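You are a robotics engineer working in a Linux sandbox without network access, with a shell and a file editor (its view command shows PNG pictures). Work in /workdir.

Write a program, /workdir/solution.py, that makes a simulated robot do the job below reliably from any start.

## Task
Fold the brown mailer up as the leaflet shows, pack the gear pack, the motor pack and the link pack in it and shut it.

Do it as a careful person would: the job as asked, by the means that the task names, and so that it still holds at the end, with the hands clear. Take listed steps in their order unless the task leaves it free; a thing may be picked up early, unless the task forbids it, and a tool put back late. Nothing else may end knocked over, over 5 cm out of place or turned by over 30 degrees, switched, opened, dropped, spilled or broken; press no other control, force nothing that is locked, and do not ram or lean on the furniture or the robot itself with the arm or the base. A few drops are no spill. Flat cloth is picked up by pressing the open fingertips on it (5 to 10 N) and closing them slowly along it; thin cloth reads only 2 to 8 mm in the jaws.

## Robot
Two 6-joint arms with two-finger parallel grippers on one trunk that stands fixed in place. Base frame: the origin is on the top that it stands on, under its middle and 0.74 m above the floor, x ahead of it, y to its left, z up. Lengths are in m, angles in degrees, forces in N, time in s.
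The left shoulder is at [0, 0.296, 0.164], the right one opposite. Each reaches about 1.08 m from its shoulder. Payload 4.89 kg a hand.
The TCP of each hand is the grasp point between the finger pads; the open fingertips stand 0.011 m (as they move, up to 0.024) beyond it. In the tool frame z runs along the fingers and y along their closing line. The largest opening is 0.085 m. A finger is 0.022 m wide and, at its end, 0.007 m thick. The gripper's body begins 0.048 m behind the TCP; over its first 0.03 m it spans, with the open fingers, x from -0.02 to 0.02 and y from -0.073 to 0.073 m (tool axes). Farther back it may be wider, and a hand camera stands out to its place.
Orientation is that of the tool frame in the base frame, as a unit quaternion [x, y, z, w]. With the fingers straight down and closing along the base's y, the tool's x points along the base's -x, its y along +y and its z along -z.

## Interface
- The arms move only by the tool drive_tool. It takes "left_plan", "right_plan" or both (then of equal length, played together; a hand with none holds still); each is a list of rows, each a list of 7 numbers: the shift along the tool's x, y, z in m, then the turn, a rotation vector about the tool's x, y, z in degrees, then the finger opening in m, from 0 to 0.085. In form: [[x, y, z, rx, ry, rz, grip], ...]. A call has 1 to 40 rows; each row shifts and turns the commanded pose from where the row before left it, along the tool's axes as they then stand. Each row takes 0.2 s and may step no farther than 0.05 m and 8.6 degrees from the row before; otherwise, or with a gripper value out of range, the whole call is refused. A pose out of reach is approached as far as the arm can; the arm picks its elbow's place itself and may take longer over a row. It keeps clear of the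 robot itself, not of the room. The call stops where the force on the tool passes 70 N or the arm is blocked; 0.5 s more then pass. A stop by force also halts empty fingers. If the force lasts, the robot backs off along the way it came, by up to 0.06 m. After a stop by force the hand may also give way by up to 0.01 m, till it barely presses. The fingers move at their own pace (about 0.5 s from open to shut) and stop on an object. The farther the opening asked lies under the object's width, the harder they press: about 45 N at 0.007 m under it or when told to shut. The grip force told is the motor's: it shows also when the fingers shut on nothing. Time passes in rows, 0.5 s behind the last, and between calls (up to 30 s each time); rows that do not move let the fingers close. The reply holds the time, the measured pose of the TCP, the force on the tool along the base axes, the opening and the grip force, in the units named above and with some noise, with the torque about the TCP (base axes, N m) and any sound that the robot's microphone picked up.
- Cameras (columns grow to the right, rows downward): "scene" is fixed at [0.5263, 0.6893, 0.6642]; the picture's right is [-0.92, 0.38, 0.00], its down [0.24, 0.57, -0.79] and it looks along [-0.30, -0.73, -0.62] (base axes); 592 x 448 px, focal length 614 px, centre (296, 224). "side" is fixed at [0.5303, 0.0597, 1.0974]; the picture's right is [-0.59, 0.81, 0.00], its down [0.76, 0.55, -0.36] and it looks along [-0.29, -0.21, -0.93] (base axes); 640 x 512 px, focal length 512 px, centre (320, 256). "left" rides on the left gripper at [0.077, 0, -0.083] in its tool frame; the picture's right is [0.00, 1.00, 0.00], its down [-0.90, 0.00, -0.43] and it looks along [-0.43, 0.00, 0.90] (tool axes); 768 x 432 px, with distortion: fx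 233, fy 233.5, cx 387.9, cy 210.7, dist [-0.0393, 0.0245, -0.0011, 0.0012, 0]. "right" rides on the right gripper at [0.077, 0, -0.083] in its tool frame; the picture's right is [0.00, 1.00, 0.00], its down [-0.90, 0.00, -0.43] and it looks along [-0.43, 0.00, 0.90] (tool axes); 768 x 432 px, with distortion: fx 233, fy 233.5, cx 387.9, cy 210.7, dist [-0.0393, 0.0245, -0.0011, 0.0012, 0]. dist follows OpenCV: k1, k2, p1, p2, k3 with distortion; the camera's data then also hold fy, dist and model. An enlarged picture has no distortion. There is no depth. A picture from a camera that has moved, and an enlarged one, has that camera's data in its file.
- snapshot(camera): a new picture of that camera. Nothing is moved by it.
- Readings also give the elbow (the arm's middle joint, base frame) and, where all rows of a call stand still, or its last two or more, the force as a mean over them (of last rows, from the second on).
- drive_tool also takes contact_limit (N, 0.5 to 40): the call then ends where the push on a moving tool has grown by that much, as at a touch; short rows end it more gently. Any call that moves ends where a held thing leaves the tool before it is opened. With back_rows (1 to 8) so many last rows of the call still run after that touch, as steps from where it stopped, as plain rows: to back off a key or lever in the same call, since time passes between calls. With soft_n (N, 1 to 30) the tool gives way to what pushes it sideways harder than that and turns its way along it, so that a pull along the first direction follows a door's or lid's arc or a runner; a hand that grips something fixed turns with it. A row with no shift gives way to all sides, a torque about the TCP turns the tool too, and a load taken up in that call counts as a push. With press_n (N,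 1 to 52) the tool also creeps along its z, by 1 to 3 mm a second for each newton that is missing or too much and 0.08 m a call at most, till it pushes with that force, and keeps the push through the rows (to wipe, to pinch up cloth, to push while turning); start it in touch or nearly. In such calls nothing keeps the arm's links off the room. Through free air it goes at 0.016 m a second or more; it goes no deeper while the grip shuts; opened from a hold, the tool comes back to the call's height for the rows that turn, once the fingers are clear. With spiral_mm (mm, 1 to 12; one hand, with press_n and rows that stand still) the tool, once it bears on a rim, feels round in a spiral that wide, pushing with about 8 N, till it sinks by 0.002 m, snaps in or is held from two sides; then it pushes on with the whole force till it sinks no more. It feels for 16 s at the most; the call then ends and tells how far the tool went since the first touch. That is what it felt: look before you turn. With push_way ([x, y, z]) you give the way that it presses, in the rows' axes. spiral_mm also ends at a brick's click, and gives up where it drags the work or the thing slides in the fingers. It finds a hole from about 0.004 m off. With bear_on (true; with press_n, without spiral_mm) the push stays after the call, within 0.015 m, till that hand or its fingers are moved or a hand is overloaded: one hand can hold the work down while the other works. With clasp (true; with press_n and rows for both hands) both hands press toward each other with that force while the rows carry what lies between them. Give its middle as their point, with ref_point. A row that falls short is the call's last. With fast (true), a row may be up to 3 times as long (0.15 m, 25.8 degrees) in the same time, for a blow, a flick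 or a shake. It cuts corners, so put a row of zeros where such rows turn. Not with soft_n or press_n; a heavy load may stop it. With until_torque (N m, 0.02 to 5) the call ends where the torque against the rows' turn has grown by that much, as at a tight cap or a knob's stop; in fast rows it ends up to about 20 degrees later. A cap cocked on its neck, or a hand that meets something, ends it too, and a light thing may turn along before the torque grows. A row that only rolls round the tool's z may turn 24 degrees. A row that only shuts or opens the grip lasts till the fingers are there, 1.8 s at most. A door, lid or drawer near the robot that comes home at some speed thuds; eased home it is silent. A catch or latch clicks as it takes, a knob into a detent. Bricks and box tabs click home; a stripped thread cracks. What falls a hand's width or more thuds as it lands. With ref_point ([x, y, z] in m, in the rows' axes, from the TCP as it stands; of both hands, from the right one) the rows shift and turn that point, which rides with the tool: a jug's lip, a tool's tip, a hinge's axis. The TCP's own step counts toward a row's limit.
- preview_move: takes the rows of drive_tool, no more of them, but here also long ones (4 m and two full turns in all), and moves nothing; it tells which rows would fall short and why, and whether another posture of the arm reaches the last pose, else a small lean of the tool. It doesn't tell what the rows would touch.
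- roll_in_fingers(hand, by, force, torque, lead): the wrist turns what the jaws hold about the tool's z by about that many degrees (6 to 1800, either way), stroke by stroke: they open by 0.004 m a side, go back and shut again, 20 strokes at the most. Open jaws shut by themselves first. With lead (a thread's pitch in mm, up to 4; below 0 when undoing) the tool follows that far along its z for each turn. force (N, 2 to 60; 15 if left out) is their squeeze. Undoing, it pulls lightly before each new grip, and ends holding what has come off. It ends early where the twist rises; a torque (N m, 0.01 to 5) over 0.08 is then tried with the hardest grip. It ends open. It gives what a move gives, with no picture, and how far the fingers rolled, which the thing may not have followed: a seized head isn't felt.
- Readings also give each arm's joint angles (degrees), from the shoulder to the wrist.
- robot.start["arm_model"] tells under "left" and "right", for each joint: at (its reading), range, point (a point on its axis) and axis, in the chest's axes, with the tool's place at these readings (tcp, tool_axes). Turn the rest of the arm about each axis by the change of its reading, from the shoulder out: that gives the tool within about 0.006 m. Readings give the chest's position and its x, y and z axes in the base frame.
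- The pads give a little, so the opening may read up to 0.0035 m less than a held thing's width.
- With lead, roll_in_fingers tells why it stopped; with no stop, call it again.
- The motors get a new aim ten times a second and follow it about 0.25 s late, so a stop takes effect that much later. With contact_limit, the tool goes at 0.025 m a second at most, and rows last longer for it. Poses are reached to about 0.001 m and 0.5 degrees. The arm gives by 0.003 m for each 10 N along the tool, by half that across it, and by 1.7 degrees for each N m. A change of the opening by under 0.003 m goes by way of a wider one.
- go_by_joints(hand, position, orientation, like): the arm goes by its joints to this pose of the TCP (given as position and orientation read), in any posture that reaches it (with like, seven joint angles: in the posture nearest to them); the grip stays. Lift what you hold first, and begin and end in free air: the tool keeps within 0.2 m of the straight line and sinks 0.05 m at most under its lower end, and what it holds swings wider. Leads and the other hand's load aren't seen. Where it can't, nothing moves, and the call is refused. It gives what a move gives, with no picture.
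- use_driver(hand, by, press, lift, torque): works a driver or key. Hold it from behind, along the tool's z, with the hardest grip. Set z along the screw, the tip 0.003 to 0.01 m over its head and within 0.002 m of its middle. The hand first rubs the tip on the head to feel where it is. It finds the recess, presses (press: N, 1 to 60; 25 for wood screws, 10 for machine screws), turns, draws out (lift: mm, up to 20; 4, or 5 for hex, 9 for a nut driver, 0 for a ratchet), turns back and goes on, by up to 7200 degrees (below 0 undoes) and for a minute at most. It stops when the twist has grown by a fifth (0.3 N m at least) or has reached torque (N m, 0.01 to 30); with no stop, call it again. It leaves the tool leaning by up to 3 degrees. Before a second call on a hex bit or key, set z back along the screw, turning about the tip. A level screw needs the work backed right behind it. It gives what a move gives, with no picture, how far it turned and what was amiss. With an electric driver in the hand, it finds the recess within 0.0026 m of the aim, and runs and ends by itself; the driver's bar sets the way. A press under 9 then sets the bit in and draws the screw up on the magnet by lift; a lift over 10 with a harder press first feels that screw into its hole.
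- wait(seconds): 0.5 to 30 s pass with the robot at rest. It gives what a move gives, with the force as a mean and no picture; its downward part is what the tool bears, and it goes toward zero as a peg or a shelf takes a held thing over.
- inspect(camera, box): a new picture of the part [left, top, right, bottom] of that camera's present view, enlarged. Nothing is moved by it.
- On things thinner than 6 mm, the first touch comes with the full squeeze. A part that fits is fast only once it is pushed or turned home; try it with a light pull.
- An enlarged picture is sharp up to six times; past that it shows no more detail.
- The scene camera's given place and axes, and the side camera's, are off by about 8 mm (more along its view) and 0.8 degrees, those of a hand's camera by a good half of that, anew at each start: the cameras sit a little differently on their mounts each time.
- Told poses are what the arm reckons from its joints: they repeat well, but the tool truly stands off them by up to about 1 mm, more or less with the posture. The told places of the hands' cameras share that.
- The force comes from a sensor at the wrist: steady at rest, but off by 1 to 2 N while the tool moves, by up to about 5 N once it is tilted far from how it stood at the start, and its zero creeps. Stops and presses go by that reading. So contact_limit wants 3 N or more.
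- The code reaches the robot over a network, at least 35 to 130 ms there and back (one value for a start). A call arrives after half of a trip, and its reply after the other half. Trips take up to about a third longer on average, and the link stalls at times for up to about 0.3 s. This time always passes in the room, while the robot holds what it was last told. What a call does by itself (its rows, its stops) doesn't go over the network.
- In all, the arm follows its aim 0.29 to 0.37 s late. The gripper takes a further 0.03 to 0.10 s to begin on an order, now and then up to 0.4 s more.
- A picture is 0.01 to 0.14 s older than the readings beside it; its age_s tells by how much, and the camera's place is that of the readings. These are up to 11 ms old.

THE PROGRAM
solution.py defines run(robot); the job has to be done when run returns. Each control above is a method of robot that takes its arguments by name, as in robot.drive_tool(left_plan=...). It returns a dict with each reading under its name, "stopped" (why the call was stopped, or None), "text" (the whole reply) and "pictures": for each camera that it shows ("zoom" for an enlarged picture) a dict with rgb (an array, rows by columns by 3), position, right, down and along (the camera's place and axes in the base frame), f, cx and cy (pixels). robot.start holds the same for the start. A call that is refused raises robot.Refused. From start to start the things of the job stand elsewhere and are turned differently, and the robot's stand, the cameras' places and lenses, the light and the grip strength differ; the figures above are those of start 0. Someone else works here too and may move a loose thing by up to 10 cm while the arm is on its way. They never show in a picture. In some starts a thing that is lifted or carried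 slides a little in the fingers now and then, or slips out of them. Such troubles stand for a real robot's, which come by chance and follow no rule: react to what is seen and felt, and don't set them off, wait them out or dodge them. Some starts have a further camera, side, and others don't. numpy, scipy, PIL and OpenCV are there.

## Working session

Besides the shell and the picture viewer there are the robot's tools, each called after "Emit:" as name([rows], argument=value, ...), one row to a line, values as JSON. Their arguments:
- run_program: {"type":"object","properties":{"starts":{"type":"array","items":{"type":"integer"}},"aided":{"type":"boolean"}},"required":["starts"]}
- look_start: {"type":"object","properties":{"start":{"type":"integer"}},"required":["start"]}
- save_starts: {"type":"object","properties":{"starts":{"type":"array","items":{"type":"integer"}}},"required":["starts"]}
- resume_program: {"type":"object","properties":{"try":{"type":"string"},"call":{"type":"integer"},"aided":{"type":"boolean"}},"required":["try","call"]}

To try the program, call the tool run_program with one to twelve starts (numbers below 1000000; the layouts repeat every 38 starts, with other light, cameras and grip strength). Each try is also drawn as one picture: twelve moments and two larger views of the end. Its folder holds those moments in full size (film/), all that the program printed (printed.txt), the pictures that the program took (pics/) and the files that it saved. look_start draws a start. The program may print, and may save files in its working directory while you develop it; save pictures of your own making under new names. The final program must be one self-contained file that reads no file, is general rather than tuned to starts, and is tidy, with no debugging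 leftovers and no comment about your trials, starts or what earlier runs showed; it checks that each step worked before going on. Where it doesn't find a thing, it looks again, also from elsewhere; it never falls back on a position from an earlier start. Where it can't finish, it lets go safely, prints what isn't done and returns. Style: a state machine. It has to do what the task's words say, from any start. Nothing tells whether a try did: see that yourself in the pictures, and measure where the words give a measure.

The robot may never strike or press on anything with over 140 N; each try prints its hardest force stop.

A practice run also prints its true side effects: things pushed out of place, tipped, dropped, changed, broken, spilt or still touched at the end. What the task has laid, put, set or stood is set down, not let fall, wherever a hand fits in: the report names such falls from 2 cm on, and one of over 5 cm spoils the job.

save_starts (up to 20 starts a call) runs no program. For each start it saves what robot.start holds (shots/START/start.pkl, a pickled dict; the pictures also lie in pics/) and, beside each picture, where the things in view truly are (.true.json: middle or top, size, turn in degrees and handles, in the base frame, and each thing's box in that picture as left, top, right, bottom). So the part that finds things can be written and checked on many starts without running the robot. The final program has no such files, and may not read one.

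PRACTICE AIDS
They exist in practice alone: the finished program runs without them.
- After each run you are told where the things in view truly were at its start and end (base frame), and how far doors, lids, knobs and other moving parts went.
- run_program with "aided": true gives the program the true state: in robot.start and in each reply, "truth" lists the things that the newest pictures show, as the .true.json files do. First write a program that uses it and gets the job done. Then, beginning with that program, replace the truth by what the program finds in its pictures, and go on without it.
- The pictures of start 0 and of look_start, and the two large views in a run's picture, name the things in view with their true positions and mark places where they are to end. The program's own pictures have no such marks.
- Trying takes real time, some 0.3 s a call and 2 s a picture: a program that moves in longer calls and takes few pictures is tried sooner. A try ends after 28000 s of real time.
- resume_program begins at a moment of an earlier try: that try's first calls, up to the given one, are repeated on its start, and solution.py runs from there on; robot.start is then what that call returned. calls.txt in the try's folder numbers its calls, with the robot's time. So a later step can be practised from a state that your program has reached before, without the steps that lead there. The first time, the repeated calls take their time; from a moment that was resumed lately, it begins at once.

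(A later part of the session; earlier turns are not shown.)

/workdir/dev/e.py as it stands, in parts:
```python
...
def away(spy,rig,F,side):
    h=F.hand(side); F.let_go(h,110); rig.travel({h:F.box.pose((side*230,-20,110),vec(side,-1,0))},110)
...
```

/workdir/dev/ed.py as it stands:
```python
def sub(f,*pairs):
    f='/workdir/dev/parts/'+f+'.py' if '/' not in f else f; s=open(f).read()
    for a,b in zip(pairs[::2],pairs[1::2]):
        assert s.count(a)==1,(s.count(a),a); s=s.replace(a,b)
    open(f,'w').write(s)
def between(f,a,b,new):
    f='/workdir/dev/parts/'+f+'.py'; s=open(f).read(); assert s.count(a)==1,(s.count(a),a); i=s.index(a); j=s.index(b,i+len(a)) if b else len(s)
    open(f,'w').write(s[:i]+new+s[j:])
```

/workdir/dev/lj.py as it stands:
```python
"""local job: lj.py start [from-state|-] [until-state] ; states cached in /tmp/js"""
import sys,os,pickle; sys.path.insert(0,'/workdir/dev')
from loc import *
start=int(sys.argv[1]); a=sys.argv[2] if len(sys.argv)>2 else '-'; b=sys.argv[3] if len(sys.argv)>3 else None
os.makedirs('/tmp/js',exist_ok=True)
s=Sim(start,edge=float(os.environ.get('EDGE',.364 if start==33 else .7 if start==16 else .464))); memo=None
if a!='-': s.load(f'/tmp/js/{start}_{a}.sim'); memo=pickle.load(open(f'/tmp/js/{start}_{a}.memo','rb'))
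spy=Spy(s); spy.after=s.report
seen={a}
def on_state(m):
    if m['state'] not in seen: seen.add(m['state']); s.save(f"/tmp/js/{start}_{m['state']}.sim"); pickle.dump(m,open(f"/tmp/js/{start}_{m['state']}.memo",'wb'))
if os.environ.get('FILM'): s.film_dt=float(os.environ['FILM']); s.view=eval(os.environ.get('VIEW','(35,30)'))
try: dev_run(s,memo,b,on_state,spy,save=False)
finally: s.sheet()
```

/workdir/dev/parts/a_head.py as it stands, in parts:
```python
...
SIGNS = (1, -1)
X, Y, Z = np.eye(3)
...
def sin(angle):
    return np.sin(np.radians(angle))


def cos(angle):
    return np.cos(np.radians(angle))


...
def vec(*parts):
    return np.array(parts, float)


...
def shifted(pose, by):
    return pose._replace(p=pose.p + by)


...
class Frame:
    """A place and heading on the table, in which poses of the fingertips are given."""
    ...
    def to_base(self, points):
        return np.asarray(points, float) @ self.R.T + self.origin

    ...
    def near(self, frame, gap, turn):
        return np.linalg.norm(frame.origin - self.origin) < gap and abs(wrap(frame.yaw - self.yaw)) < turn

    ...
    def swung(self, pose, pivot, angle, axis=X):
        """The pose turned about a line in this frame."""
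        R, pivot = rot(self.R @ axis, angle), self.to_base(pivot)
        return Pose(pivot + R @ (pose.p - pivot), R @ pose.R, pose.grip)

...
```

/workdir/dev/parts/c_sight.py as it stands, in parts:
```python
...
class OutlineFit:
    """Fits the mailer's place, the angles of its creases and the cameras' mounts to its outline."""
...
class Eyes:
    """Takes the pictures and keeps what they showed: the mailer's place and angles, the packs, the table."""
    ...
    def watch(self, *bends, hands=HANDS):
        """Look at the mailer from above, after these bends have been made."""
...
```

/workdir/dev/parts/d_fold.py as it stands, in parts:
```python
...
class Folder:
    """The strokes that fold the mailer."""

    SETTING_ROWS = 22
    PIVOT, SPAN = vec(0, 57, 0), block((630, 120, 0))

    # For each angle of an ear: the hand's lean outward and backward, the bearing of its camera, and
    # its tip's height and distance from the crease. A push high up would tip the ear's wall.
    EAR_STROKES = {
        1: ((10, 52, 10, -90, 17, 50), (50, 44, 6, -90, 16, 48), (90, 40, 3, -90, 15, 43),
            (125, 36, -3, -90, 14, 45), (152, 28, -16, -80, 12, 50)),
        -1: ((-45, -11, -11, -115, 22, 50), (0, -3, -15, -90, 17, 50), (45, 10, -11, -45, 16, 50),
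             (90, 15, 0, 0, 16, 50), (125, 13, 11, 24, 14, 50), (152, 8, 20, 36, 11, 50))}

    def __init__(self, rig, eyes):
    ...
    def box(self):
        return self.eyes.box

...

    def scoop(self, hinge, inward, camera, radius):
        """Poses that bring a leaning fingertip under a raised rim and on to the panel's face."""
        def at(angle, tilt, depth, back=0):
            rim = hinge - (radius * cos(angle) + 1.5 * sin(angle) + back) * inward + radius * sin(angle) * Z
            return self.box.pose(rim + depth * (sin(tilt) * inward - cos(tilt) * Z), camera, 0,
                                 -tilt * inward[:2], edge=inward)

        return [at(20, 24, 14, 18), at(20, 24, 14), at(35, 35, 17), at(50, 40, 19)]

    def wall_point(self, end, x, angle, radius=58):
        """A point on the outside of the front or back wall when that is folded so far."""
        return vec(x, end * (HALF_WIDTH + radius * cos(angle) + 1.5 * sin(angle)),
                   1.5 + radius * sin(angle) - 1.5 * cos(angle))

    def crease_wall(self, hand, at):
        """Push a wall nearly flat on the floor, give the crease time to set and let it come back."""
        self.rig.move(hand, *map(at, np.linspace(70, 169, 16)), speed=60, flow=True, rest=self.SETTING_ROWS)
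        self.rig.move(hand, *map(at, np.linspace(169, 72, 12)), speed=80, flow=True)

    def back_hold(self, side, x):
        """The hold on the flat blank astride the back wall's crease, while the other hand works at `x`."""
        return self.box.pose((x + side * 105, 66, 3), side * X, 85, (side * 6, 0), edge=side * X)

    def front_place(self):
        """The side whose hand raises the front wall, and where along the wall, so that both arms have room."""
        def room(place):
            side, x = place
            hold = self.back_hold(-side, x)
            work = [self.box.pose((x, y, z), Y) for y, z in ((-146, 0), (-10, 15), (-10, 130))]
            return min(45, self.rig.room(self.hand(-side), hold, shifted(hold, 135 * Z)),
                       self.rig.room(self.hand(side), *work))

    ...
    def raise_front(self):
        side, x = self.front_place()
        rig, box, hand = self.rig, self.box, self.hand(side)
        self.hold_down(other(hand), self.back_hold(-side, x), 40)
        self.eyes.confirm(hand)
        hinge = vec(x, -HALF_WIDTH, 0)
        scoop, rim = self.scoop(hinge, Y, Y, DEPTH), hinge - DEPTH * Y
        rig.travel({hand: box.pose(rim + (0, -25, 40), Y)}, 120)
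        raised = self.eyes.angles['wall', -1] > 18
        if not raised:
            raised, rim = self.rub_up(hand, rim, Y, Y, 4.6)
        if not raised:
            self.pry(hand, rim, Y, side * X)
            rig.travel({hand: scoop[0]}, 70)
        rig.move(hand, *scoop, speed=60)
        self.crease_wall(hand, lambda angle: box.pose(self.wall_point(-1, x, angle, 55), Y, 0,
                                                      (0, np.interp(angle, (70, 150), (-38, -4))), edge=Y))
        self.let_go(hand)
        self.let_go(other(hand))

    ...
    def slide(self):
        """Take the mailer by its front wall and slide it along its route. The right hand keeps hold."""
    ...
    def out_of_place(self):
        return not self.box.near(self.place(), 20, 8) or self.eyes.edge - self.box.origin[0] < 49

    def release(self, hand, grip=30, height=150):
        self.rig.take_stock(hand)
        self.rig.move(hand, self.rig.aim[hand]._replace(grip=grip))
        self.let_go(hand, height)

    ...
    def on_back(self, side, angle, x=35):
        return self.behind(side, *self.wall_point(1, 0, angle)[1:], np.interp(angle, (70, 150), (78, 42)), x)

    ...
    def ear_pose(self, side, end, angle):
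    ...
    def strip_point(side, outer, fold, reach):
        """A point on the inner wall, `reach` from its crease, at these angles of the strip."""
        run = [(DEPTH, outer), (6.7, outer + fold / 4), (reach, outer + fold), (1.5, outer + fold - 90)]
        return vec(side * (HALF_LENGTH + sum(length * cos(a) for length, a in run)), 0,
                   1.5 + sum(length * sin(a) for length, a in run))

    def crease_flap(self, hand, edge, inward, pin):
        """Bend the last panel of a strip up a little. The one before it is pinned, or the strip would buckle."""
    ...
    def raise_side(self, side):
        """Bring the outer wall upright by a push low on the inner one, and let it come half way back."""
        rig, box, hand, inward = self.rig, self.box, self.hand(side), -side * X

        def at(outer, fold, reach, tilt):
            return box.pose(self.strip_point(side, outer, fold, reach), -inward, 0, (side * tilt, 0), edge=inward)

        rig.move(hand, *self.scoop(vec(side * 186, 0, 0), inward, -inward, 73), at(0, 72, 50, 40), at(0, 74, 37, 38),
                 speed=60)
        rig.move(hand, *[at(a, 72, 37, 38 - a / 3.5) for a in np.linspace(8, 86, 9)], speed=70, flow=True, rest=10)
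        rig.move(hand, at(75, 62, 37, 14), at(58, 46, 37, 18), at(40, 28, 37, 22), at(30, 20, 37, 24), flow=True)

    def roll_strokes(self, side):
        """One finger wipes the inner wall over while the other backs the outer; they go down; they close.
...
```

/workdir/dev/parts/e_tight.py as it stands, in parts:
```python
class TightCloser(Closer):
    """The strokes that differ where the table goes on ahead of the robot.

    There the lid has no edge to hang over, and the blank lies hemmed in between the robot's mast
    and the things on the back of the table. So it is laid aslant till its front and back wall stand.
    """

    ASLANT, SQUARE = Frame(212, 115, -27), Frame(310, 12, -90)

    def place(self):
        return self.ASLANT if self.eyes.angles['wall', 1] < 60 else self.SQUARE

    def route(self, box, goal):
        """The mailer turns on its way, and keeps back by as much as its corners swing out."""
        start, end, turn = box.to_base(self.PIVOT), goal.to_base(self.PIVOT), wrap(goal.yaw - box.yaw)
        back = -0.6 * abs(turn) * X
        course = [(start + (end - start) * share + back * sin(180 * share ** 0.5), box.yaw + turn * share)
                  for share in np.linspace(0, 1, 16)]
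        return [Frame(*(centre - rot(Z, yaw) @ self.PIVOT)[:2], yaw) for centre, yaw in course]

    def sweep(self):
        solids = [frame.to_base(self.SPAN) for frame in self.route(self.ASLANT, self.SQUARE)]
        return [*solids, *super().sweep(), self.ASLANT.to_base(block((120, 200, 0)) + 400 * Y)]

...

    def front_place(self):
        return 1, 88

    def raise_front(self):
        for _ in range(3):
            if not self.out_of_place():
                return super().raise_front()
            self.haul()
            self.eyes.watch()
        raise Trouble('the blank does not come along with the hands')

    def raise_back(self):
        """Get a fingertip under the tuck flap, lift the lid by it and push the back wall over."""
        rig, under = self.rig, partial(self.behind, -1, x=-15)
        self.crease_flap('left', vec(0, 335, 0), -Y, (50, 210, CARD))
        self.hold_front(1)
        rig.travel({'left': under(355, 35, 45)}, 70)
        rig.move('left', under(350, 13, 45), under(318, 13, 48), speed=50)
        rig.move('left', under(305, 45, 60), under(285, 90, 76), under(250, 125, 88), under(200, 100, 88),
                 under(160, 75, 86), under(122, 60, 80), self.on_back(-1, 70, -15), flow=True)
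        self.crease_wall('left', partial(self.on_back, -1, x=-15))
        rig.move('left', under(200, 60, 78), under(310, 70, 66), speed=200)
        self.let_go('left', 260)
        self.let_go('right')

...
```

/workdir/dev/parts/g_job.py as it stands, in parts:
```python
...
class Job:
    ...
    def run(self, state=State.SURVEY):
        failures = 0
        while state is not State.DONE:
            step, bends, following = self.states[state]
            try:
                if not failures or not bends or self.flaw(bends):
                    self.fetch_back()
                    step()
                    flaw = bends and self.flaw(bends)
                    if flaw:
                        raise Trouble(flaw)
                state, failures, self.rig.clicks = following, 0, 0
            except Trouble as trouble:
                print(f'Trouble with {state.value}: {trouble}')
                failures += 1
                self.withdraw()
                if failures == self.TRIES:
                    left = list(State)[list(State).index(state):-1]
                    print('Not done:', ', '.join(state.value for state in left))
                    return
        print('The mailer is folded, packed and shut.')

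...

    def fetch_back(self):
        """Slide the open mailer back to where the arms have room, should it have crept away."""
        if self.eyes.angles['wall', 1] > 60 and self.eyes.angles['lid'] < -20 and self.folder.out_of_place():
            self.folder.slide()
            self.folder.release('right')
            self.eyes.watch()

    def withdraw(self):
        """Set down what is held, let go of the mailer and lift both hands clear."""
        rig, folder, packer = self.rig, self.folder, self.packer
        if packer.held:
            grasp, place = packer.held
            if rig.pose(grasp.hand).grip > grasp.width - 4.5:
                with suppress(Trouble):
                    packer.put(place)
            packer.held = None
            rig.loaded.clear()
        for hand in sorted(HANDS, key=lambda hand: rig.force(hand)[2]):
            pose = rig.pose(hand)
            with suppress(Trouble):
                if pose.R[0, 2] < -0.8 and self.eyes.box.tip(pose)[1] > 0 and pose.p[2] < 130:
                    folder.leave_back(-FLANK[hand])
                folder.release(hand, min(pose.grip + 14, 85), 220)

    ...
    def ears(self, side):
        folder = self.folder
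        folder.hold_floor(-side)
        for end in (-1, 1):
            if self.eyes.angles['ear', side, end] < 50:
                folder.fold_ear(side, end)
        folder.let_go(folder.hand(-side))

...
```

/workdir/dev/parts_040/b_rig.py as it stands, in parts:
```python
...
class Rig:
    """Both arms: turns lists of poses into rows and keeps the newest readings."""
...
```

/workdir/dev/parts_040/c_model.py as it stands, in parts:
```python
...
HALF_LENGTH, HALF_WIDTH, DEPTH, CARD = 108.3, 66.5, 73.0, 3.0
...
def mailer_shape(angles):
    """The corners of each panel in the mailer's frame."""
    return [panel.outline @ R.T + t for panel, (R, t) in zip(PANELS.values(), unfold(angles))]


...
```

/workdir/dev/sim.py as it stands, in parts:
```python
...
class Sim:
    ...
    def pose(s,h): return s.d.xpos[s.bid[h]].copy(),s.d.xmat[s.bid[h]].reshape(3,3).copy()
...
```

Emit:
run_program(starts=[16,54,92], aided=true)

```text
start 16: the program ran to its end; ended at 283 s after 189 calls; force stops 0; side effects: none; picture: runs/043_start16/film.png
truly, at the start (base frame, m): brown mailer middle [0.14, 0.007, 0.002], turned -86.0 degrees; gear pack middle [0.207, 0.366, 0.008], turned -22.0 degrees; brown mailer inside top [0.144, 0.007, 0.003], turned -86.0 degrees; motor pack middle [0.241, -0.38, 0.009], turned 120.0 degrees; link pack middle [0.31, -0.278, 0.008], turned 72.0 degrees; leaflet middle [0.573, -0.04, 0.133], turned -88.0 degrees; brown mailer tuck flap middle [0.441, 0.026, 0.002], turned to -0.0 degrees (shut 90.0, open 0.0); brown mailer lid middle [0.344, 0.02, 0.002], turned to 0.0 degrees (shut 90.0, open 0.0); brown mailer left lid wing middle [0.336, 0.145, 0.002], turned to 0.0 degrees (shut 90.0, open 0.0); brown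 mailer right lid wing middle [0.352, -0.104, 0.002], turned to 0.0 degrees (shut 90.0, open 0.0)
truly, at the end (base frame, m): brown mailer middle [0.217, 0.108, 0.002], turned -35.0 degrees; gear pack middle [0.4, -0.4, 0.008], turned 90.0 degrees; brown mailer inside top [0.219, 0.111, 0.003], turned -35.0 degrees; motor pack middle [0.241, -0.38, 0.009], turned 120.0 degrees; link pack middle [0.149, -0.325, 0.008], turned 45.0 degrees; brown mailer right front ear middle [0.272, -0.05, 0.016], turned to 0.1 degrees (shut 90.0, open 0.0); brown mailer back wall middle [0.275, 0.193, 0.002], turned to -0.0 degrees (shut 90.0, open 0.0); brown mailer front wall middle [0.16, 0.026, 0.016], turned to 24.0 degrees (shut 90.0, open 0.0); brown mailer right back ear middle [0.386, 0.115, 0.002], turned to 0.2 degrees (shut 90.0, open 0.0); brown mailer right outer wall middle [0.336, 0.026, 0.002], turned to 0.0 degrees (shut 90.0, open 0.0); brown mailer lid middle [0.333, 0.277, 0.002], turned to 0.0 degrees (shut 90.0, open 0.0); brown mailer right lid wing middle [0.436, 0.207, 0.002], turned to 0.4 degrees (shut 90.0, open 0.0); brown mailer right wall top middle [0.369, 0.003, 0.002], turned to 0.9 degrees (shut 90.0, open 0.0); brown mailer left back ear middle [0.163, 0.269, 0.002], turned to 0.3 degrees (shut 90.0, open 0.0); brown mailer right inner wall middle [0.401, -0.019, 0.002], turned to 0.0 degrees (shut 90.0, open 0.0); brown mailer left outer wall middle [0.097, 0.19, 0.002], turned to 0.0 degrees (shut 90.0, open 0.0)
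truly, parts that move: brown mailer tuck flap turns from 90 (shut) to 0 (open) degrees: -0 at the start, -0 to 0.2 on the way, 0.2 at the end; brown mailer lid turns from 90 (shut) to 0 (open) degrees: 0 at the start, 0 to 0 on the way, 0 at the end; brown mailer left lid wing turns from 90 (shut) to 0 (open) degrees: 0 at the start, 0 to 0.4 on the way, 0.4 at the end; brown mailer right lid wing turns from 90 (shut) to 0 (open) degrees: 0 at the start, 0 to 0.5 on the way, 0.4 at the end; brown mailer right back ear turns from 90 (shut) to 0 (open) degrees: 0 at the start, 0 to 0.3 on the way, 0.2 at the end; brown mailer left back ear turns from 90 (shut) to 0 (open) degrees: 0 at the start, 0 to 0.3 on the way, 0.3 at the end; brown mailer right inner wall turns from 90 (shut) to 0 (open) degrees: 0 at the start, 0 to 0.1 on the way, 0 at the end; brown mailer right wall top turns from 90 (shut) to 0 (open) degrees: 0 at the start, 0 to 1 on the way, 0.9 at the end

start 54: the program ran to its end; ended at 305 s after 194 calls; force stops 0; side effects: none; picture: runs/043_start54/film.png
truly, at the start (base frame, m): brown mailer middle [0.14, 0.007, 0.002], turned -86.0 degrees; gear pack middle [0.207, 0.366, 0.008], turned -22.0 degrees; brown mailer inside top [0.144, 0.007, 0.003], turned -86.0 degrees; motor pack middle [0.241, -0.38, 0.009], turned 120.0 degrees; link pack middle [0.31, -0.278, 0.008], turned 72.0 degrees; leaflet middle [0.573, -0.04, 0.133], turned -88.0 degrees; brown mailer tuck flap middle [0.441, 0.026, 0.002], turned to -0.0 degrees (shut 90.0, open 0.0); brown mailer left lid wing middle [0.336, 0.145, 0.002], turned to 0.0 degrees (shut 90.0, open 0.0); brown mailer lid middle [0.344, 0.02, 0.002], turned to 0.0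 degrees (shut 90.0, open 0.0); brown mailer right lid wing middle [0.352, -0.104, 0.002], turned to 0.0 degrees (shut 90.0, open 0.0); brown mailer back wall middle [0.243, 0.014, 0.002], turned to 0.0 degrees (shut 90.0, open 0.0); brown mailer left back ear middle [0.233, 0.148, 0.002], turned to 0.0 degrees (shut 90.0, open 0.0)
truly, at the end (base frame, m): brown mailer middle [0.215, 0.112, 0.002], turned -30.0 degrees; gear pack middle [0.4, -0.401, 0.008], turned 90.0 degrees; brown mailer inside top [0.217, 0.116, 0.003], turned -30.0 degrees; motor pack middle [0.241, -0.38, 0.009], turned 120.0 degrees; link pack middle [0.15, -0.326, 0.008], turned 45.0 degrees; brown mailer right front ear middle [0.283, -0.041, 0.016], turned to 0.2 degrees (shut 90.0, open 0.0); brown mailer back wall middle [0.267, 0.202, 0.002], turned to -0.0 degrees (shut 90.0, open 0.0); brown mailer front wall middle [0.165, 0.026, 0.016], turned to 23.8 degrees (shut 90.0, open 0.0); brown mailer right back ear middle [0.383, 0.133, 0.002], turned to 0.2 degrees (shut 90.0, open 0.0); brown mailer right outer wall middle [0.341, 0.04, 0.002], turned to 0.0 degrees (shut 90.0, open 0.0); brown mailer lid middle [0.317, 0.289, 0.002], turned to 0.0 degrees (shut 90.0, open 0.0); brown mailer right wall top middle [0.375, 0.02, 0.002], turned to 0.7 degrees (shut 90.0, open 0.0); brown mailer right lid wing middle [0.426, 0.228, 0.002], turned to 0.3 degrees (shut 90.0, open 0.0); brown mailer left back ear middle [0.149, 0.268, 0.002], turned to 0.1 degrees (shut 90.0, open 0.0); brown mailer right inner wall middle [0.409, 0.0, 0.002], turned to 0.1 degrees (shut 90.0, open 0.0); brown mailer left outer wall middle [0.089, 0.184, 0.002], turned to 0.0 degrees (shut 90.0, open 0.0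)
truly, parts that move: brown mailer tuck flap turns from 90 (shut) to 0 (open) degrees: -0 at the start, -0 to 0.2 on the way, 0.2 at the end; brown mailer left lid wing turns from 90 (shut) to 0 (open) degrees: 0 at the start, 0 to 0.3 on the way, 0.3 at the end; brown mailer lid turns from 90 (shut) to 0 (open) degrees: 0 at the start, 0 to 0 on the way, 0 at the end; brown mailer right lid wing turns from 90 (shut) to 0 (open) degrees: 0 at the start, 0 to 0.3 on the way, 0.3 at the end; brown mailer back wall turns from 90 (shut) to 0 (open) degrees: 0 at the start, 0 to 0.1 on the way, -0 at the end; brown mailer left back ear turns from 90 (shut) to 0 (open) degrees: 0 at the start, 0 to 0.1 on the way, 0.1 at the end; brown mailer right back ear turns from 90 (shut) to 0 (open) degrees: 0 at the start, 0 to 0.2 on the way, 0.2 at the end; brown mailer right inner wall turns from 90 (shut) to 0 (open) degrees: 0 at the start, 0 to 0.2 on the way, 0.1 at the end

start 92: the program ran to its end; ended at 296 s after 189 calls; force stops 0; side effects: none; picture: runs/043_start92/film.png
truly, at the start (base frame, m): brown mailer middle [0.14, 0.007, 0.002], turned -86.0 degrees; gear pack middle [0.207, 0.366, 0.008], turned -22.0 degrees; brown mailer inside top [0.144, 0.007, 0.003], turned -86.0 degrees; motor pack middle [0.241, -0.38, 0.009], turned 120.0 degrees; link pack middle [0.31, -0.278, 0.008], turned 72.0 degrees; leaflet middle [0.573, -0.04, 0.133], turned -88.0 degrees; brown mailer tuck flap middle [0.441, 0.026, 0.002], turned to -0.0 degrees (shut 90.0, open 0.0); brown mailer left lid wing middle [0.336, 0.145, 0.002], turned to 0.0 degrees (shut 90.0, open 0.0); brown mailer lid middle [0.344, 0.02, 0.002], turned to 0.0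 degrees (shut 90.0, open 0.0); brown mailer right lid wing middle [0.352, -0.104, 0.002], turned to 0.0 degrees (shut 90.0, open 0.0); brown mailer back wall middle [0.243, 0.014, 0.002], turned to 0.0 degrees (shut 90.0, open 0.0); brown mailer left back ear middle [0.233, 0.148, 0.002], turned to 0.0 degrees (shut 90.0, open 0.0)
truly, at the end (base frame, m): brown mailer middle [0.213, 0.107, 0.002], turned -31.0 degrees; gear pack middle [0.4, -0.401, 0.008], turned 90.0 degrees; brown mailer inside top [0.215, 0.111, 0.003], turned -31.0 degrees; motor pack middle [0.241, -0.38, 0.009], turned 120.0 degrees; link pack middle [0.151, -0.324, 0.008], turned 45.0 degrees; brown mailer right front ear middle [0.277, -0.047, 0.016], turned to 0.1 degrees (shut 90.0, open 0.0); brown mailer front wall middle [0.161, 0.022, 0.016], turned to 23.9 degrees (shut 90.0, open 0.0); brown mailer back wall middle [0.267, 0.195, 0.002], turned to -0.0 degrees (shut 90.0, open 0.0); brown mailer right back ear middle [0.381, 0.124, 0.002], turned to 0.2 degrees (shut 90.0, open 0.0); brown mailer right outer wall middle [0.337, 0.032, 0.002], turned to 0.0 degrees (shut 90.0, open 0.0); brown mailer lid middle [0.319, 0.282, 0.002], turned to 0.0 degrees (shut 90.0, open 0.0); brown mailer right wall top middle [0.371, 0.011, 0.002], turned to 0.7 degrees (shut 90.0, open 0.0); brown mailer right lid wing middle [0.426, 0.218, 0.002], turned to 0.4 degrees (shut 90.0, open 0.0); brown mailer right inner wall middle [0.405, -0.009, 0.002], turned to 0.0 degrees (shut 90.0, open 0.0); brown mailer left back ear middle [0.151, 0.264, 0.002], turned to 0.2 degrees (shut 90.0, open 0.0); brown mailer left outer wall middle [0.089, 0.183, 0.002], turned to 0.0 degrees (shut 90.0, open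 0.0)
truly, parts that move: brown mailer tuck flap turns from 90 (shut) to 0 (open) degrees: -0 at the start, -0 to 0.2 on the way, 0.2 at the end; brown mailer left lid wing turns from 90 (shut) to 0 (open) degrees: 0 at the start, 0 to 0.3 on the way, 0.3 at the end; brown mailer lid turns from 90 (shut) to 0 (open) degrees: 0 at the start, 0 to 0 on the way, 0 at the end; brown mailer right lid wing turns from 90 (shut) to 0 (open) degrees: 0 at the start, 0 to 0.5 on the way, 0.4 at the end; brown mailer back wall turns from 90 (shut) to 0 (open) degrees: 0 at the start, 0 to 0 on the way, -0 at the end; brown mailer left back ear turns from 90 (shut) to 0 (open) degrees: 0 at the start, 0 to 0.2 on the way, 0.2 at the end; brown mailer right back ear turns from 90 (shut) to 0 (open) degrees: 0 at the start, 0 to 0.2 on the way, 0.2 at the end; brown mailer right inner wall turns from 90 (shut) to 0 (open) degrees: 0 at the start, 0 to 0.1 on the way, 0 at the end
```

```bash
cd /workdir; cat dev/g; grep -vE 'pick|put|set_down|approach|look_from' runs/043_start16/printed.txt | cut -c1-200 | head -60; for s in 54 92; do echo; grep -E 'haul|Trouble|SEE' runs/043_start$s/printed.txt | cut -c1-200 | head -8; done
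```

```text
#!/bin/bash
# dev/g run from to : lines of calls from..to
sed 's/ *$//' /workdir/runs/$1/printed.txt | awk -v a=$2 -v b=$3 '$1~/^[0-9]+$/{n=$1} n>=a&&n<=b' | sed 's/  */ /g' | cut -c1-${W:-170} | grep -v '^ *$'
== SURVEY 0
1 1s survey L(-37.6,506.3,319.1) F(-1,-0,-0) w85 R(455.5,448.3,325.1) F(1,0,-0) w85   | brown(140,7,2,-86,0) gear (207,366,8,-22,0) motor(241,-380,9,120,0) link (310,-278,8,72,0)
== FRONT_WALL 10
11 14s make_way R(484.9,366.5,320.2) F(0,0,-1) w85   | 
24 41s make_way L(-414.2,429.4,320.8) F(-1,-0,-1) w85   | 
   SEE (140,8,-86.4) q=0.98 err(-1.1,-0.3,-0.4)
40 68s hold_down R(149.4,-1.5,32.9) F(1,1,-0) w60   | 
41 69s hold_down R(149.3,-1.5,5.4) F(1,0,-0) w60   | 
42 70s hold_down R(148.9,-0.9,3.0) F(4,-1,15) w62   | 
43 74s hold_down L(61.7,229.8,35.3) F(-1,0,0) w60   | 
44 75s hold_down L(61.2,229.9,7.1) F(-1,-0,-1) w60   | 
45 76s hold_down L(62.2,230.1,2.7) F(-2,-3,16) w63   | 
46 85s haul L(-39.4,252.9,3.7) F(1,2,3) w61 R(121.3,80.8,3.0) F(-0,-1,4) w61 stopped in row 38 (left hand): the held thing left the tool; the commanded pose is now the  | brown(207,87,2,-49,0) RWT=1
47 86s haul L(-46.6,255.4,2.6) F(5,-7,16) w63 R(120.7,79.9,2.8) F(2,0,12) w63   | brown(208,87,2,-49,0)
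48 87s let_go L(-48.2,255.6,17.5) F(-1,1,0) w60 stopped in row 3 (left hand): the held thing left the tool; the commanded pose is now the   | 
49 88s let_go L(-47.1,254.6,131.3) F(-0,1,-1) w60   | 
50 90s let_go R(120.7,79.5,131.7) F(1,-0,-0) w60   | 
   SEE (208,88,-49.6) q=1.00 err(-1.2,0.7,-0.6)
54 96s hold_down R(148.9,-1.7,32.1) F(0,-0,0) w60   | 
55 97s hold_down R(148.6,-1.2,4.7) F(0,-0,0) w60   | 
56 98s hold_down R(148.6,-0.5,3.1) F(-2,-2,14) w63   | 
57 101s hold_down L(61.2,229.7,32.5) F(-1,0,0) w60   | 
58 102s hold_down L(61.3,229.8,4.1) F(-1,0,-0) w60   | 
59 104s hold_down L(61.9,229.9,3.2) F(-3,-0,14) w62   | 
60 108s haul L(24.5,239.7,2.7) F(7,-6,15) w63 R(142.7,26.4,2.7) F(-1,-0,14) w63   | brown(214,108,2,-35,0)
61 108s let_go L(22.0,240.7,17.3) F(-1,1,1) w61 stopped in row 3 (left hand): the held thing left the tool; the commanded pose is now the   | brown(214,107,2,-35,0)
62 109s let_go L(22.4,239.0,17.8) F(-1,0,1) w60 stopped in row 2 (right hand): the held thing left the tool; the commanded pose is now the  | brown(215,108,2,-35,0)
63 111s let_go L(23.0,238.8,132.1) F(-1,1,0) w60   | 
64 112s let_go R(142.1,25.2,131.3) F(0,-0,-1) w60   | 
   SEE (215,110,-34.9) q=1.00 err(-1.2,1.2,0.1)
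68 118s hold_down L(-7.5,67.4,34.2) F(0,1,0) w85   | 
69 119s hold_down L(-7.3,67.3,6.0) F(-0,1,-0) w85   | 
70 121s hold_down L(-7.0,67.3,3.3) F(-9,-0,41) w86   | 
72 125s raise_front R(86.9,-163.8,39.6) F(1,-0,-1) w0   | 
73 127s rub_up R(87.1,-123.5,7.7) F(-0,-1,-0) w0   | 
74 128s rub_up R(86.7,-123.6,2.9) F(1,-1,0) w0 TOUCH  | 
75 130s rub_up R(87.2,-155.7,0.1) F(0,-0,0) w0   | 
76 132s rub_up R(87.0,-150.0,0.2) F(0,-1,-1) w0 TOUCH  | 
77 133s rub_up R(87.1,-150.0,0.1) F(2,-9,1) w0   | 
78 134s rub_up R(87.1,-150.0,0.1) F(1,-13,2) w0   | 
79 137s rub_up R(86.7,-120.4,59.0) F(3,-11,6) w0   | brown(216,108,2,-35,0) FW=53
80 139s rub_up R(86.2,-170.1,24.9) F(1,-0,0) w0   | FW=24
81 141s raise_front R(85.9,-132.3,16.1) F(1,-1,-0) w0   | FW=28
82 142s _settle R(86.4,-131.1,15.9) F(1,-1,-0) w0   | FW=29
83 143s _settle R(86.4,-131.1,15.9) F(1,-1,-0) w0   | 
84 144s _settle R(86.4,-131.1,15.9) F(1,-1,-0) w0   | 
Trouble with raising the front wall: the right hand fell short of its aim
85 145s release R(86.3,-131.2,15.7) F(0,-2,0) w14   | 
86 147s let_go R(86.1,-132.4,200.3) F(1,0,-0) w14   | FW=24
87 148s release L(-7.5,67.1,3.1) F(-8,1,41) w86   | 
88 149s let_go L(42.0,73.9,196.9) F(-0,1,-1) w85   | 
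89 150s _settle L(43.9,73.8,208.6) F(-0,1,-1) w85   | 
   SEE (215,109,-34.7) q=0.99 err(-1.2,0.8,0.3) FW=23/24 TF=-4/0 RFE=-1/0 LFE=1/-0
== FRONT_WALL 92
   SEE (215,109,-34.7) q=0.99 err(-1.2,0.8,0.3) L=3/0 TF=-5/0
96 158s hold_down L(-7.4,66.6,33.6) F(-1,1,-1) w85   | 
97 160s hold_down L(-7.0,66.4,6.3) F(-0,2,-0) w85   | 
98 161s hold_down L(-7.0,66.7,3.3) F(-9,1,38) w86   | 
100 166s raise_front R(87.6,-163.5,40.5) F(0,-0,0) w0   | 
101 168s raise_front R(87.3,-130.8,17.3) F(1,-0,-0) w0   | FW=30

   SEE (139,7,-86.4) q=0.96 err(-0.5,-0.7,-0.4)
47 86s haul L(45.1,218.2,3.9) F(0,-1,3) w64 R(134.4,24.6,3.8) F(-2,1,3) w61 stopped in row 10 (left hand): the held thing left the tool; the commanded pose is now the  | brown(131,28,2,-80,0)
48 93s haul L(-53.4,253.8,2.7) F(3,-5,13) w61 R(119.2,80.0,3.2) F(-2,-2,20) w61   | brown(208,88,2,-51,0) RWT=1
   SEE (208,87,-50.9) q=1.00 err(-0.6,-0.0,0.1)
61 116s haul L(55.5,227.7,3.7) F(-3,1,7) w61 R(143.2,13.0,3.9) F(-0,2,3) w61 stopped in row 7 (right hand): the held thing left the tool; the commanded pose is now the  | brown(200,94,2,-45,0)
62 120s haul L(13.8,240.9,2.9) F(-0,-3,19) w59 R(141.3,30.7,2.8) F(-2,-0,12) w61   | brown(215,107,2,-37,0)
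   SEE (214,108,-37.1) q=1.00 err(-0.8,0.1,-0.1)
76 144s haul L(48.9,233.0,2.7) F(8,-4,14) w62 R(147.7,9.8,3.0) F(-1,-1,15) w62   | brown(213,113,2,-30,0)

   SEE (139,7,-86.5) q=0.96 err(0.3,-1.1,-0.5)
46 88s haul L(0.9,261.9,4.1) F(-0,3,4) w60 R(129.3,81.5,3.4) F(-1,-1,5) w60 stopped in row 38 (left hand): the held thing left the tool; the commanded pose is now the  | brown(196,77,2,-43,0) RWT=1
47 89s haul L(1.0,259.5,3.8) F(-1,1,4) w61 R(129.6,80.2,3.8) F(0,-0,0) w60 stopped in row 1 (right hand): the held thing left the tool; the commanded pose is now the  | brown(197,78,2,-43,0)
48 91s haul L(-17.5,274.4,2.9) F(6,-5,13) w62 R(129.7,80.2,3.0) F(-1,1,14) w62   | 
   SEE (196,78,-42.8) q=0.98 err(-0.4,-0.4,0.2)
61 113s haul L(39.3,240.8,2.9) F(5,-7,15) w62 R(146.4,20.0,2.7) F(-2,-3,16) w62   | brown(211,107,2,-32,0)
   SEE (211,107,-31.9) q=1.00 err(-0.2,-0.5,0.1)
Trouble with raising the front wall: the right hand fell short of its aim
```

```bash
cd /workdir && cat > /tmp/r1.py <<'E'
import sys; sys.path.insert(0,'/workdir/dev')
from loc import *
s=Sim(16,edge=.7); rig=Rig(s); e=Eyes(rig); F=TightCloser(rig,e)
for place in [(212,115,-27),(215,108,-35),(212,135,-27),(212,150,-27),(212,150,-35),(212,150,-20),(200,135,-35),(212,170,-27),(225,170,-22),(200,165,-20),(225,140,-35)]:
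    e.box=box=Frame(*place); out=[]
    for x in (88,70,50):
        sc=F.scoop(vec(x,-HALF_WIDTH,0),Y,Y,DEPTH)
        cr=[box.pose(F.wall_point(-1,x,a,55),Y,0,(0,np.interp(a,(70,150),(-38,-4))),edge=Y) for a in (70,110,169)]
        pr=max(rig.room('right',*[box.pose(vec(x,-139.5+a,h),f*X,45,(0,-42),jaw=-Y) for a,h in((-25,45),(-12,6),(37,45))]) for f in SIGNS)
        h=F.back_hold(-1,x)
        out.append((round(rig.room('right',*sc,*cr)),round(pr),round(rig.room('left',h,shifted(h,135*Z)))))
    under=partial(F.behind,-1,x=-15)
    print(place,out,'tuck',round(rig.room('left',box.pose((0,335,0),Y),box.pose((0,300,60),Y))),'pin',round(rig.room('right',box.pose((50,210,3),-Y,60,(0,-11),edge=-Y))),
      'under',round(rig.room('left',under(350,13,45),under(250,125,88),under(122,60,80),*[F.on_back(-1,a,-15) for a in (70,120,169)])),
      'maxx',round(max(box.to_base(p)[box.to_base(p)[:,1]<190][:,0].max(initial=0) for p in mailer_shape({}))),
      'base',round(min(np.linalg.norm(box.to_base(OutlineFit.POINT)[:,:2]-(60,420),axis=1))))
E
python3 /tmp/r1.py
```

```text
(212, 115, -27) [(21, -22, 16), (22, -18, -5), (23, -11, -28)] tuck 36 pin 78 under 30 maxx 470 base 113
(215, 108, -35) [(15, -26, 30), (17, -15, 13), (12, -3, -12)] tuck 49 pin 78 under 41 maxx 462 base 118
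(212, 135, -27) [(27, 2, -3), (28, 6, -26), (25, 13, -51)] tuck 36 pin 78 under 29 maxx 470 base 106
(212, 150, -27) [(31, 19, -18), (27, 20, -41), (23, 22, -67)] tuck 36 pin 78 under 28 maxx 470 base 102
(212, 150, -35) [(14, 20, -7), (10, 23, -31), (14, 27, -58)] tuck 48 pin 78 under 37 maxx 459 base 77
(212, 150, -20) [(35, 22, -26), (34, 22, -48), (34, 22, -72)] tuck 27 pin 78 under 13 maxx 476 base 75
(200, 135, -35) [(14, 5, -4), (10, 16, -28), (8, 22, -54)] tuck 44 pin 78 under 35 maxx 447 base 96
(212, 170, -27) [(29, 26, -35), (25, 27, -59), (21, 29, -84)] tuck 37 pin 78 under 27 maxx 470 base 90
(225, 170, -22) [(41, 29, -27), (38, 29, -51), (34, 29, -76)] tuck 34 pin 73 under 25 maxx 488 base 91
(200, 165, -20) [(38, 25, -52), (38, 25, -74), (34, 25, -97)] tuck 24 pin 78 under -2 maxx 464 base 59
(225, 140, -35) [(18, 15, 15), (14, 20, -9), (10, 24, -36)] tuck 51 pin 78 under 41 maxx 472 base 85
```

View /workdir/runs/043_start16/film.png

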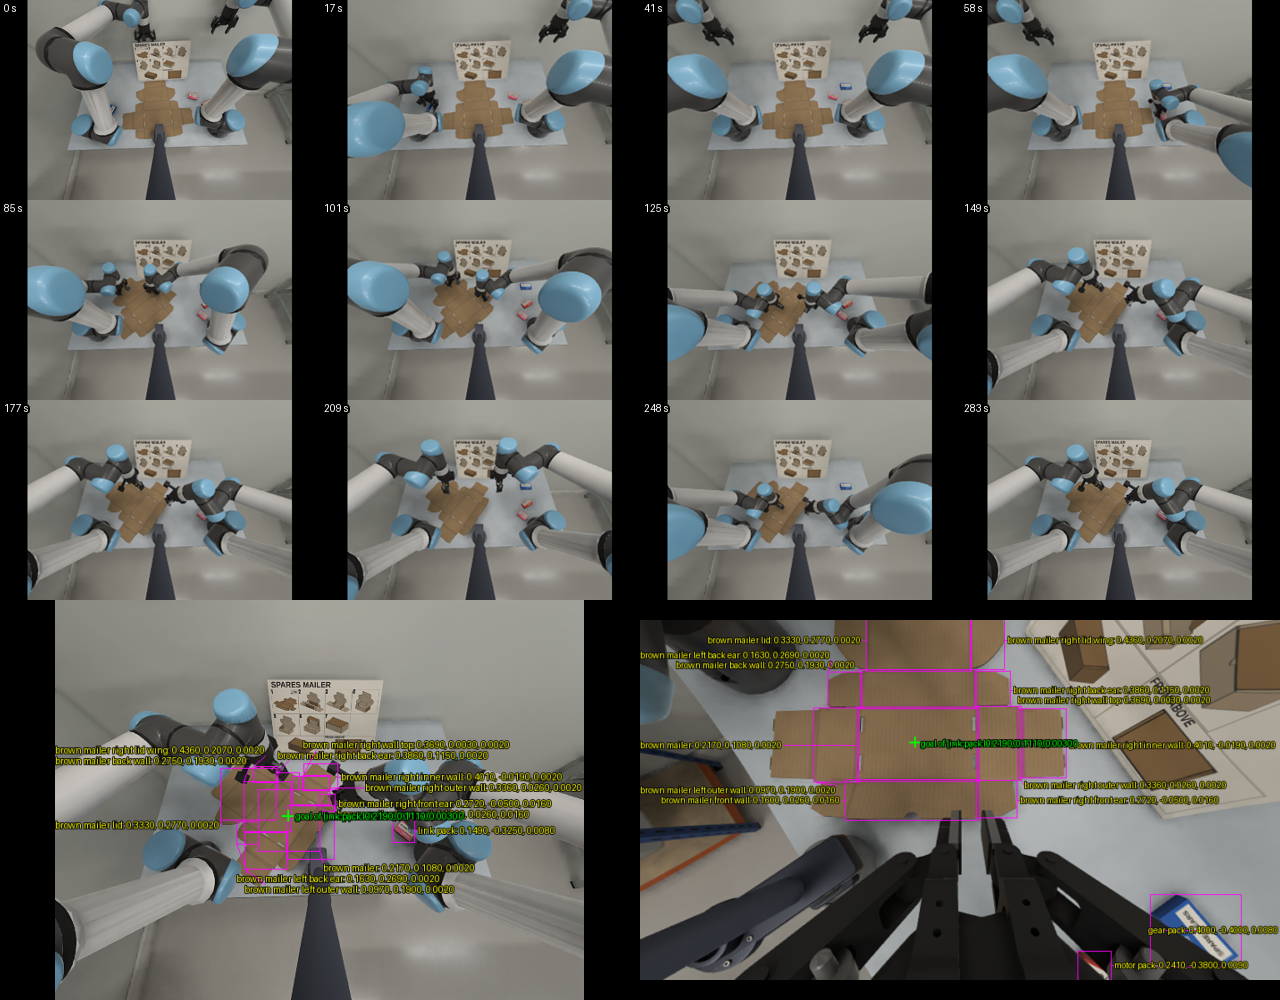

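```bash
cd /workdir && cat > /tmp/r1.py <<'E'
import sys; sys.path.insert(0,'/workdir/dev')
from loc import *
s=Sim(16,edge=.7); rig=Rig(s); e=Eyes(rig); F=TightCloser(rig,e)
def sc(box,x,T):
    def at(angle, tilt, depth, back=0):
        rim = vec(x,-HALF_WIDTH,0) - (73 * cos(angle) + 1.5 * sin(angle) + back) * Y + 73 * sin(angle) * Z
        return box.pose(rim + depth * (sin(tilt) * Y - cos(tilt) * Z), Y, 0,-tilt * Y[:2], edge=Y)
    return [at(20,.6*T,14,18),at(20,.6*T,14),at(35,.875*T,17),at(50,T,19)]+[box.pose(F.wall_point(-1,x,a,55),Y,0,(0,np.interp(a,(70,150),(2-T,-4))),edge=Y) for a in (70,110,169)]
for place in [(212,115,-27),(215,108,-35),(212,100,-27),(222,105,-30),(200,115,-27),(212,130,-27),(212,115,-20),(222,100,-35),(222,90,-40)]:
    e.box=box=Frame(*place); out=[]
    x=88
    print(place,[round(rig.room('right',*sc(box,x,T))) for T in (40,30,24,20)],'hold',[round(rig.room('left',h,shifted(h,135*Z))) for h in [F.back_hold(-1,x)]+[box.pose((x-105,66,3),-X,85,l,edge=-X) for l in((0,0),(-6,8))]])
print()
for place in [(309,8,-90),(305,14,-92.3),(310,12,-90),(310,12,-87),(310,25,-90),(305,25,-87),(300,20,-87),(300,30,-85),(305,40,-87)]:
    e.box=box=Frame(*place); out=[]
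    e.angles['wall',1]=88
    for side in SIGNS:
        hand=F.hand(side); inward=-side*X
        a=rig.room(hand,*F.scoop(vec(side*186,0,0),inward,-inward,73),box.pose(F.strip_point(side,0,72,50),-inward,0,(side*40,0),edge=inward))
        pr=max(rig.room(hand,*[box.pose(vec(side*259,10,h)+a_*inward,f*Y,45,-42*inward[:2],jaw=-inward) for a_,h in((-25,45),(-12,6),(37,45))]) for f in SIGNS)
        ro=rig.room(hand,*chain(*F.roll_strokes(side)))
        lid=rig.room(hand,*[box.swung(box.pose(F.hinge+(side*128,0,78),Z,0,(side*55,0)),F.hinge,an) for an in(-42,0,22)])
        ear=rig.room(hand,*[F.ear_pose(side,end,an) for end in SIGNS for an in(-40,0,50,90,125,152)])
        out.append([round(v) for v in(a,pr,ro,lid,ear)])
    print(place,out)
E
python3 /tmp/r1.py
```

```text
(212, 115, -27) [21, 31, 36, 36] hold [16, 34, 2]
(215, 108, -35) [15, 21, 21, 21] hold [30, 38, 27]
(212, 100, -27) [7, 27, 34, 38] hold [29, 37, 16]
(222, 105, -30) [15, 29, 33, 33] hold [30, 39, 26]
(200, 115, -27) [19, 30, 34, 34] hold [7, 32, -10]
(212, 130, -27) [26, 34, 34, 34] hold [2, 28, -11]
(212, 115, -20) [24, 35, 42, 45] hold [10, 32, -11]
(222, 100, -35) [8, 24, 24, 24] hold [33, 41, 30]
(222, 90, -40) [1, 15, 15, 15] hold [37, 45, 34]

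(309, 8, -90) [[23, 25, 34, 24, 30], [23, 26, 34, 26, 26]]
(305, 14, -92.3) [[15, 19, 29, 17, 30], [26, 30, 38, 30, 25]]
(310, 12, -90) [[23, 25, 34, 24, 31], [23, 27, 35, 27, 25]]
(310, 12, -87) [[28, 31, 39, 30, 32], [15, 21, 30, 22, 25]]
(310, 25, -90) [[23, 24, 34, 24, 34], [23, 28, 35, 29, 23]]
(305, 25, -87) [[27, 29, 38, 28, 34], [14, 21, 21, 24, 20]]
(300, 20, -87) [[26, 28, 37, 27, 32], [11, 19, 16, 23, 21]]
(300, 30, -85) [[30, 32, 41, 30, 35], [5, 13, -3, 5, 13]]
(305, 40, -87) [[27, 29, 38, 28, 35], [16, 22, 17, 27, 10]]
```

```bash
cd /workdir && cat > /tmp/e1.py <<'E'
from ed import *
sub('d_fold',"""    SETTING_ROWS = 22
""","""    SETTING_ROWS = 22
    # How far the hand leans that pushes the front wall up, and how far the mailer may be off its place.
    FRONT_LEAN, LEEWAY = 40, (20, 8)
""",
"""    def scoop(self, hinge, inward, camera, radius):""","""    def scoop(self, hinge, inward, camera, lean):""",
"""            rim = hinge - (radius * cos(angle) + 1.5 * sin(angle) + back) * inward + radius * sin(angle) * Z""",
"""            rim = hinge - (DEPTH * cos(angle) + 1.5 * sin(angle) + back) * inward + DEPTH * sin(angle) * Z""",
"""        return [at(20, 24, 14, 18), at(20, 24, 14), at(35, 35, 17), at(50, 40, 19)]""",
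"""        return [at(20, 0.6 * lean, 14, 18), at(20, 0.6 * lean, 14), at(35, 0.875 * lean, 17), at(50, lean, 19)]""",
"self.scoop(hinge, Y, Y, DEPTH)","self.scoop(hinge, Y, Y, self.FRONT_LEAN)",
"inward, -inward, 73)","inward, -inward, 40)",
"""        self.crease_wall(hand, lambda angle: box.pose(self.wall_point(-1, x, angle, 55), Y, 0,
                                                      (0, np.interp(angle, (70, 150), (-38, -4))), edge=Y))
""","""        self.crease_wall(hand, partial(self.on_front, x))
""",
"""    def raise_front(self):
""","""    def on_front(self, x, angle):
        lean = np.interp(angle, (70, 150), (self.FRONT_LEAN - 2, 4))
        return self.box.pose(self.wall_point(-1, x, angle, 55), Y, 0, (0, -lean), edge=Y)

    def raise_front(self):
""",
"self.box.near(self.place(), 20, 8)","self.box.near(self.place(), *self.LEEWAY)")
sub('e_tight',"""    ASLANT, SQUARE = Frame(212, 115, -27), Frame(310, 12, -90)

    def place(self):
        return self.ASLANT if self.eyes.angles['wall', 1] < 60 else self.SQUARE
""","""    FRONT_LEAN, LEEWAY = 24, (12, 5)
    ASLANT, CLOSE_BY = Frame(207, 108, -25), Frame(305, 10, -90)

    def place(self):
        if self.eyes.angles['wall', 1] < 60:
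            return self.ASLANT
        # The hands need room behind the mailer to get at its ears.
        return self.CLOSE_BY if self.eyes.angles['ear', -1, 1] < 50 else super().place()
""",
"self.route(self.ASLANT, self.SQUARE)","self.route(self.ASLANT, super().place())",
"""    def front_place(self):
""","""    def back_hold(self, side, x):
        return self.box.pose((x + side * 110, 66, CARD), side * X, 85, edge=side * X)

    def front_place(self):
""",
"for _ in range(3):","for _ in range(6):")
E
PYTHONPATH=dev python3 /tmp/e1.py && cat > dev/l16 <<'E'
#!/bin/bash
(time python3 dev/lj.py 16 ${1:--} $2) > /tmp/l16.log 2>&1; grep -v '^ *pk' /tmp/l16.log | grep -E '^==|Trouble|SEE|END|real|folded|Not|Error' | cut -c1-130;  grep -B1 -E 'WARN|leaflet' /tmp/l16.log | sed -E 's/^ +pk.*WARN/   WARN/; s/^ +pk.*, ([^,]*leaflet [0-9.]*).*/  \1/' | grep -v '^--' | cut -c1-110
E
chmod +x dev/l16; dev/l16 - GEAR
```

```text
== SURVEY 0
== FRONT_WALL 10
   SEE (140,7,-86.0) q=0.97 err(-0.1,0.3,0.0)
   SEE (210,85,-30.0) q=0.97 err(0.1,-0.2,-0.1)
   SEE (207,104,-25.8) q=0.96 err(0.1,-0.4,-0.0)
Trouble with raising the front wall: the rim slipped off the fingertip
   SEE (208,105,-25.3) q=0.97 err(0.3,-0.4,-0.1) FW=25/26 RFE=-0/-0 LFE=0/-0
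== FRONT_WALL 85
   SEE (208,105,-25.3) q=0.97 err(0.3,-0.4,-0.1)
   SEE (209,106,-25.1) q=0.95 err(0.3,-0.3,-0.1) FW=91/93 RFE=-38/-38 LFE=-47/-48
== BACK_WALL 101
   SEE (209,103,-24.7) q=0.87 err(0.1,-0.5,-0.1) BW=87/92 L=-40/-48 TF=5/15 RBE=-49/-48 LBE=-40/-48
   SEE (305,10,-89.9) q=0.86 err(0.0,0.0,0.0) TF=5/15
== RIGHT_EARS 144
   SEE (301,13,-92.5) q=0.86 err(0.2,0.1,-0.1) TF=5/15 RBE=84/89 RFE=85/88
== LEFT_EARS 160
   SEE (301,12,-92.4) q=0.88 err(0.0,0.1,-0.0) TF=5/15 RBE=83/89 LBE=84/85 LFE=85/88
   SEE (325,-0,-90.0) q=0.90 err(0.1,0.1,0.1) TF=5/15 RBE=82/89
== LEFT_OUTER 186
   SEE (325,-2,-90.1) q=0.85 err(-0.1,0.0,-0.0) TF=5/15 RBE=81/89 LFE=84/89 LOW=44/46 LWT=9/3 LIW=25/25
== RIGHT_OUTER 215
   SEE (325,-0,-90.0) q=0.81 err(0.0,0.0,-0.0) TF=5/15 RBE=81/89 RFE=84/88 ROW=46/46 RWT=6/3 RIW=22/25 LFE=84/88 LWT=10/3
== RIGHT_INNER 244
   SEE (322,-0,-90.4) q=0.76 err(0.4,-0.1,-0.1) TF=5/15 RBE=83/90 RFE=84/90 ROW=90/90 RWT=90/90 RIW=90/90 LBE=83/86 LFE=84/88 LWT=
== LEFT_INNER 265
   SEE (323,-0,-90.1) q=0.72 err(0.1,-0.2,-0.0) TF=5/15 RBE=83/90 RFE=84/90 LBE=83/90 LFE=84/90 LOW=90/90 LWT=90/90 LIW=90/90
== GEAR 285
END brown(323,0,2,-90,0) gear (400,-425,8,90,0) motor(241,-380,8,120,0) link (150,-325,8,45,0) FW=91 BW=89 L=-49 TF=15 LFE=90 LBE=
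real	1m20.066s
170 292s fold_ear L(-141.4,142.3,17.0) F(0,-0,-0) w0   | 
   WARN {'left w3-leaflet': 8, 'left fing-leaflet': 8}
```

```bash
cd /workdir && cat > /tmp/e1.py <<'E'
from ed import *
sub('d_fold',"""    def release(self, hand,""","""    def fetch_back(self):
        \"\"\"Slide the open mailer back to where the arms have room, should it have crept away.\"\"\"
        if self.out_of_place():
            self.slide()
            self.release('right')
            self.eyes.watch()

    def release(self, hand,""")
between('g_job',"    def fetch_back(self):","    def withdraw(self):","")
sub('g_job',"""                    self.fetch_back()
""","""                    if self.eyes.angles['wall', 1] > 60 and self.eyes.angles['lid'] < -20:
                        self.folder.fetch_back()
""")
sub('e_tight',"""        self.crease_flap('left',""","""        self.fetch_back()
        self.crease_flap('left',""")
E
cat dev/ed.py; PYTHONPATH=dev python3 /tmp/e1.py && sed -n '/def flaw/,/rig, folder, packer/p' dev/parts/g_job.py
```

```text
def sub(f,*pairs):
    f='/workdir/dev/parts/'+f+'.py' if '/' not in f else f; s=open(f).read()
    for a,b in zip(pairs[::2],pairs[1::2]):
        assert s.count(a)==1,(s.count(a),a); s=s.replace(a,b)
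    open(f,'w').write(s)
def between(f,a,b,new):
    f='/workdir/dev/parts/'+f+'.py'; s=open(f).read(); assert s.count(a)==1,(s.count(a),a); i=s.index(a); j=s.index(b,i+len(a)) if b else len(s)
    open(f,'w').write(s[:i]+new+s[j:])
    def flaw(self, bends):
        """Look at the mailer, and tell which crease is not bent far enough, if any."""
        if bends[0].least == LATCHED and not self.rig.clicks:
            self.eyes.watch(*[bend._replace(expected=LATCHED / 2) for bend in bends])
            return 'the tabs have not clicked home'
        self.eyes.watch(*bends)
        for crease, _, least in bends:
            if self.eyes.angles[crease] < least:
                return f'a crease stands at only {self.eyes.angles[crease]:.0f} degrees'
        return None

    def withdraw(self):
        """Set down what is held, let go of the mailer and lift both hands clear."""
        rig, folder, packer = self.rig, self.folder, self.packer
```

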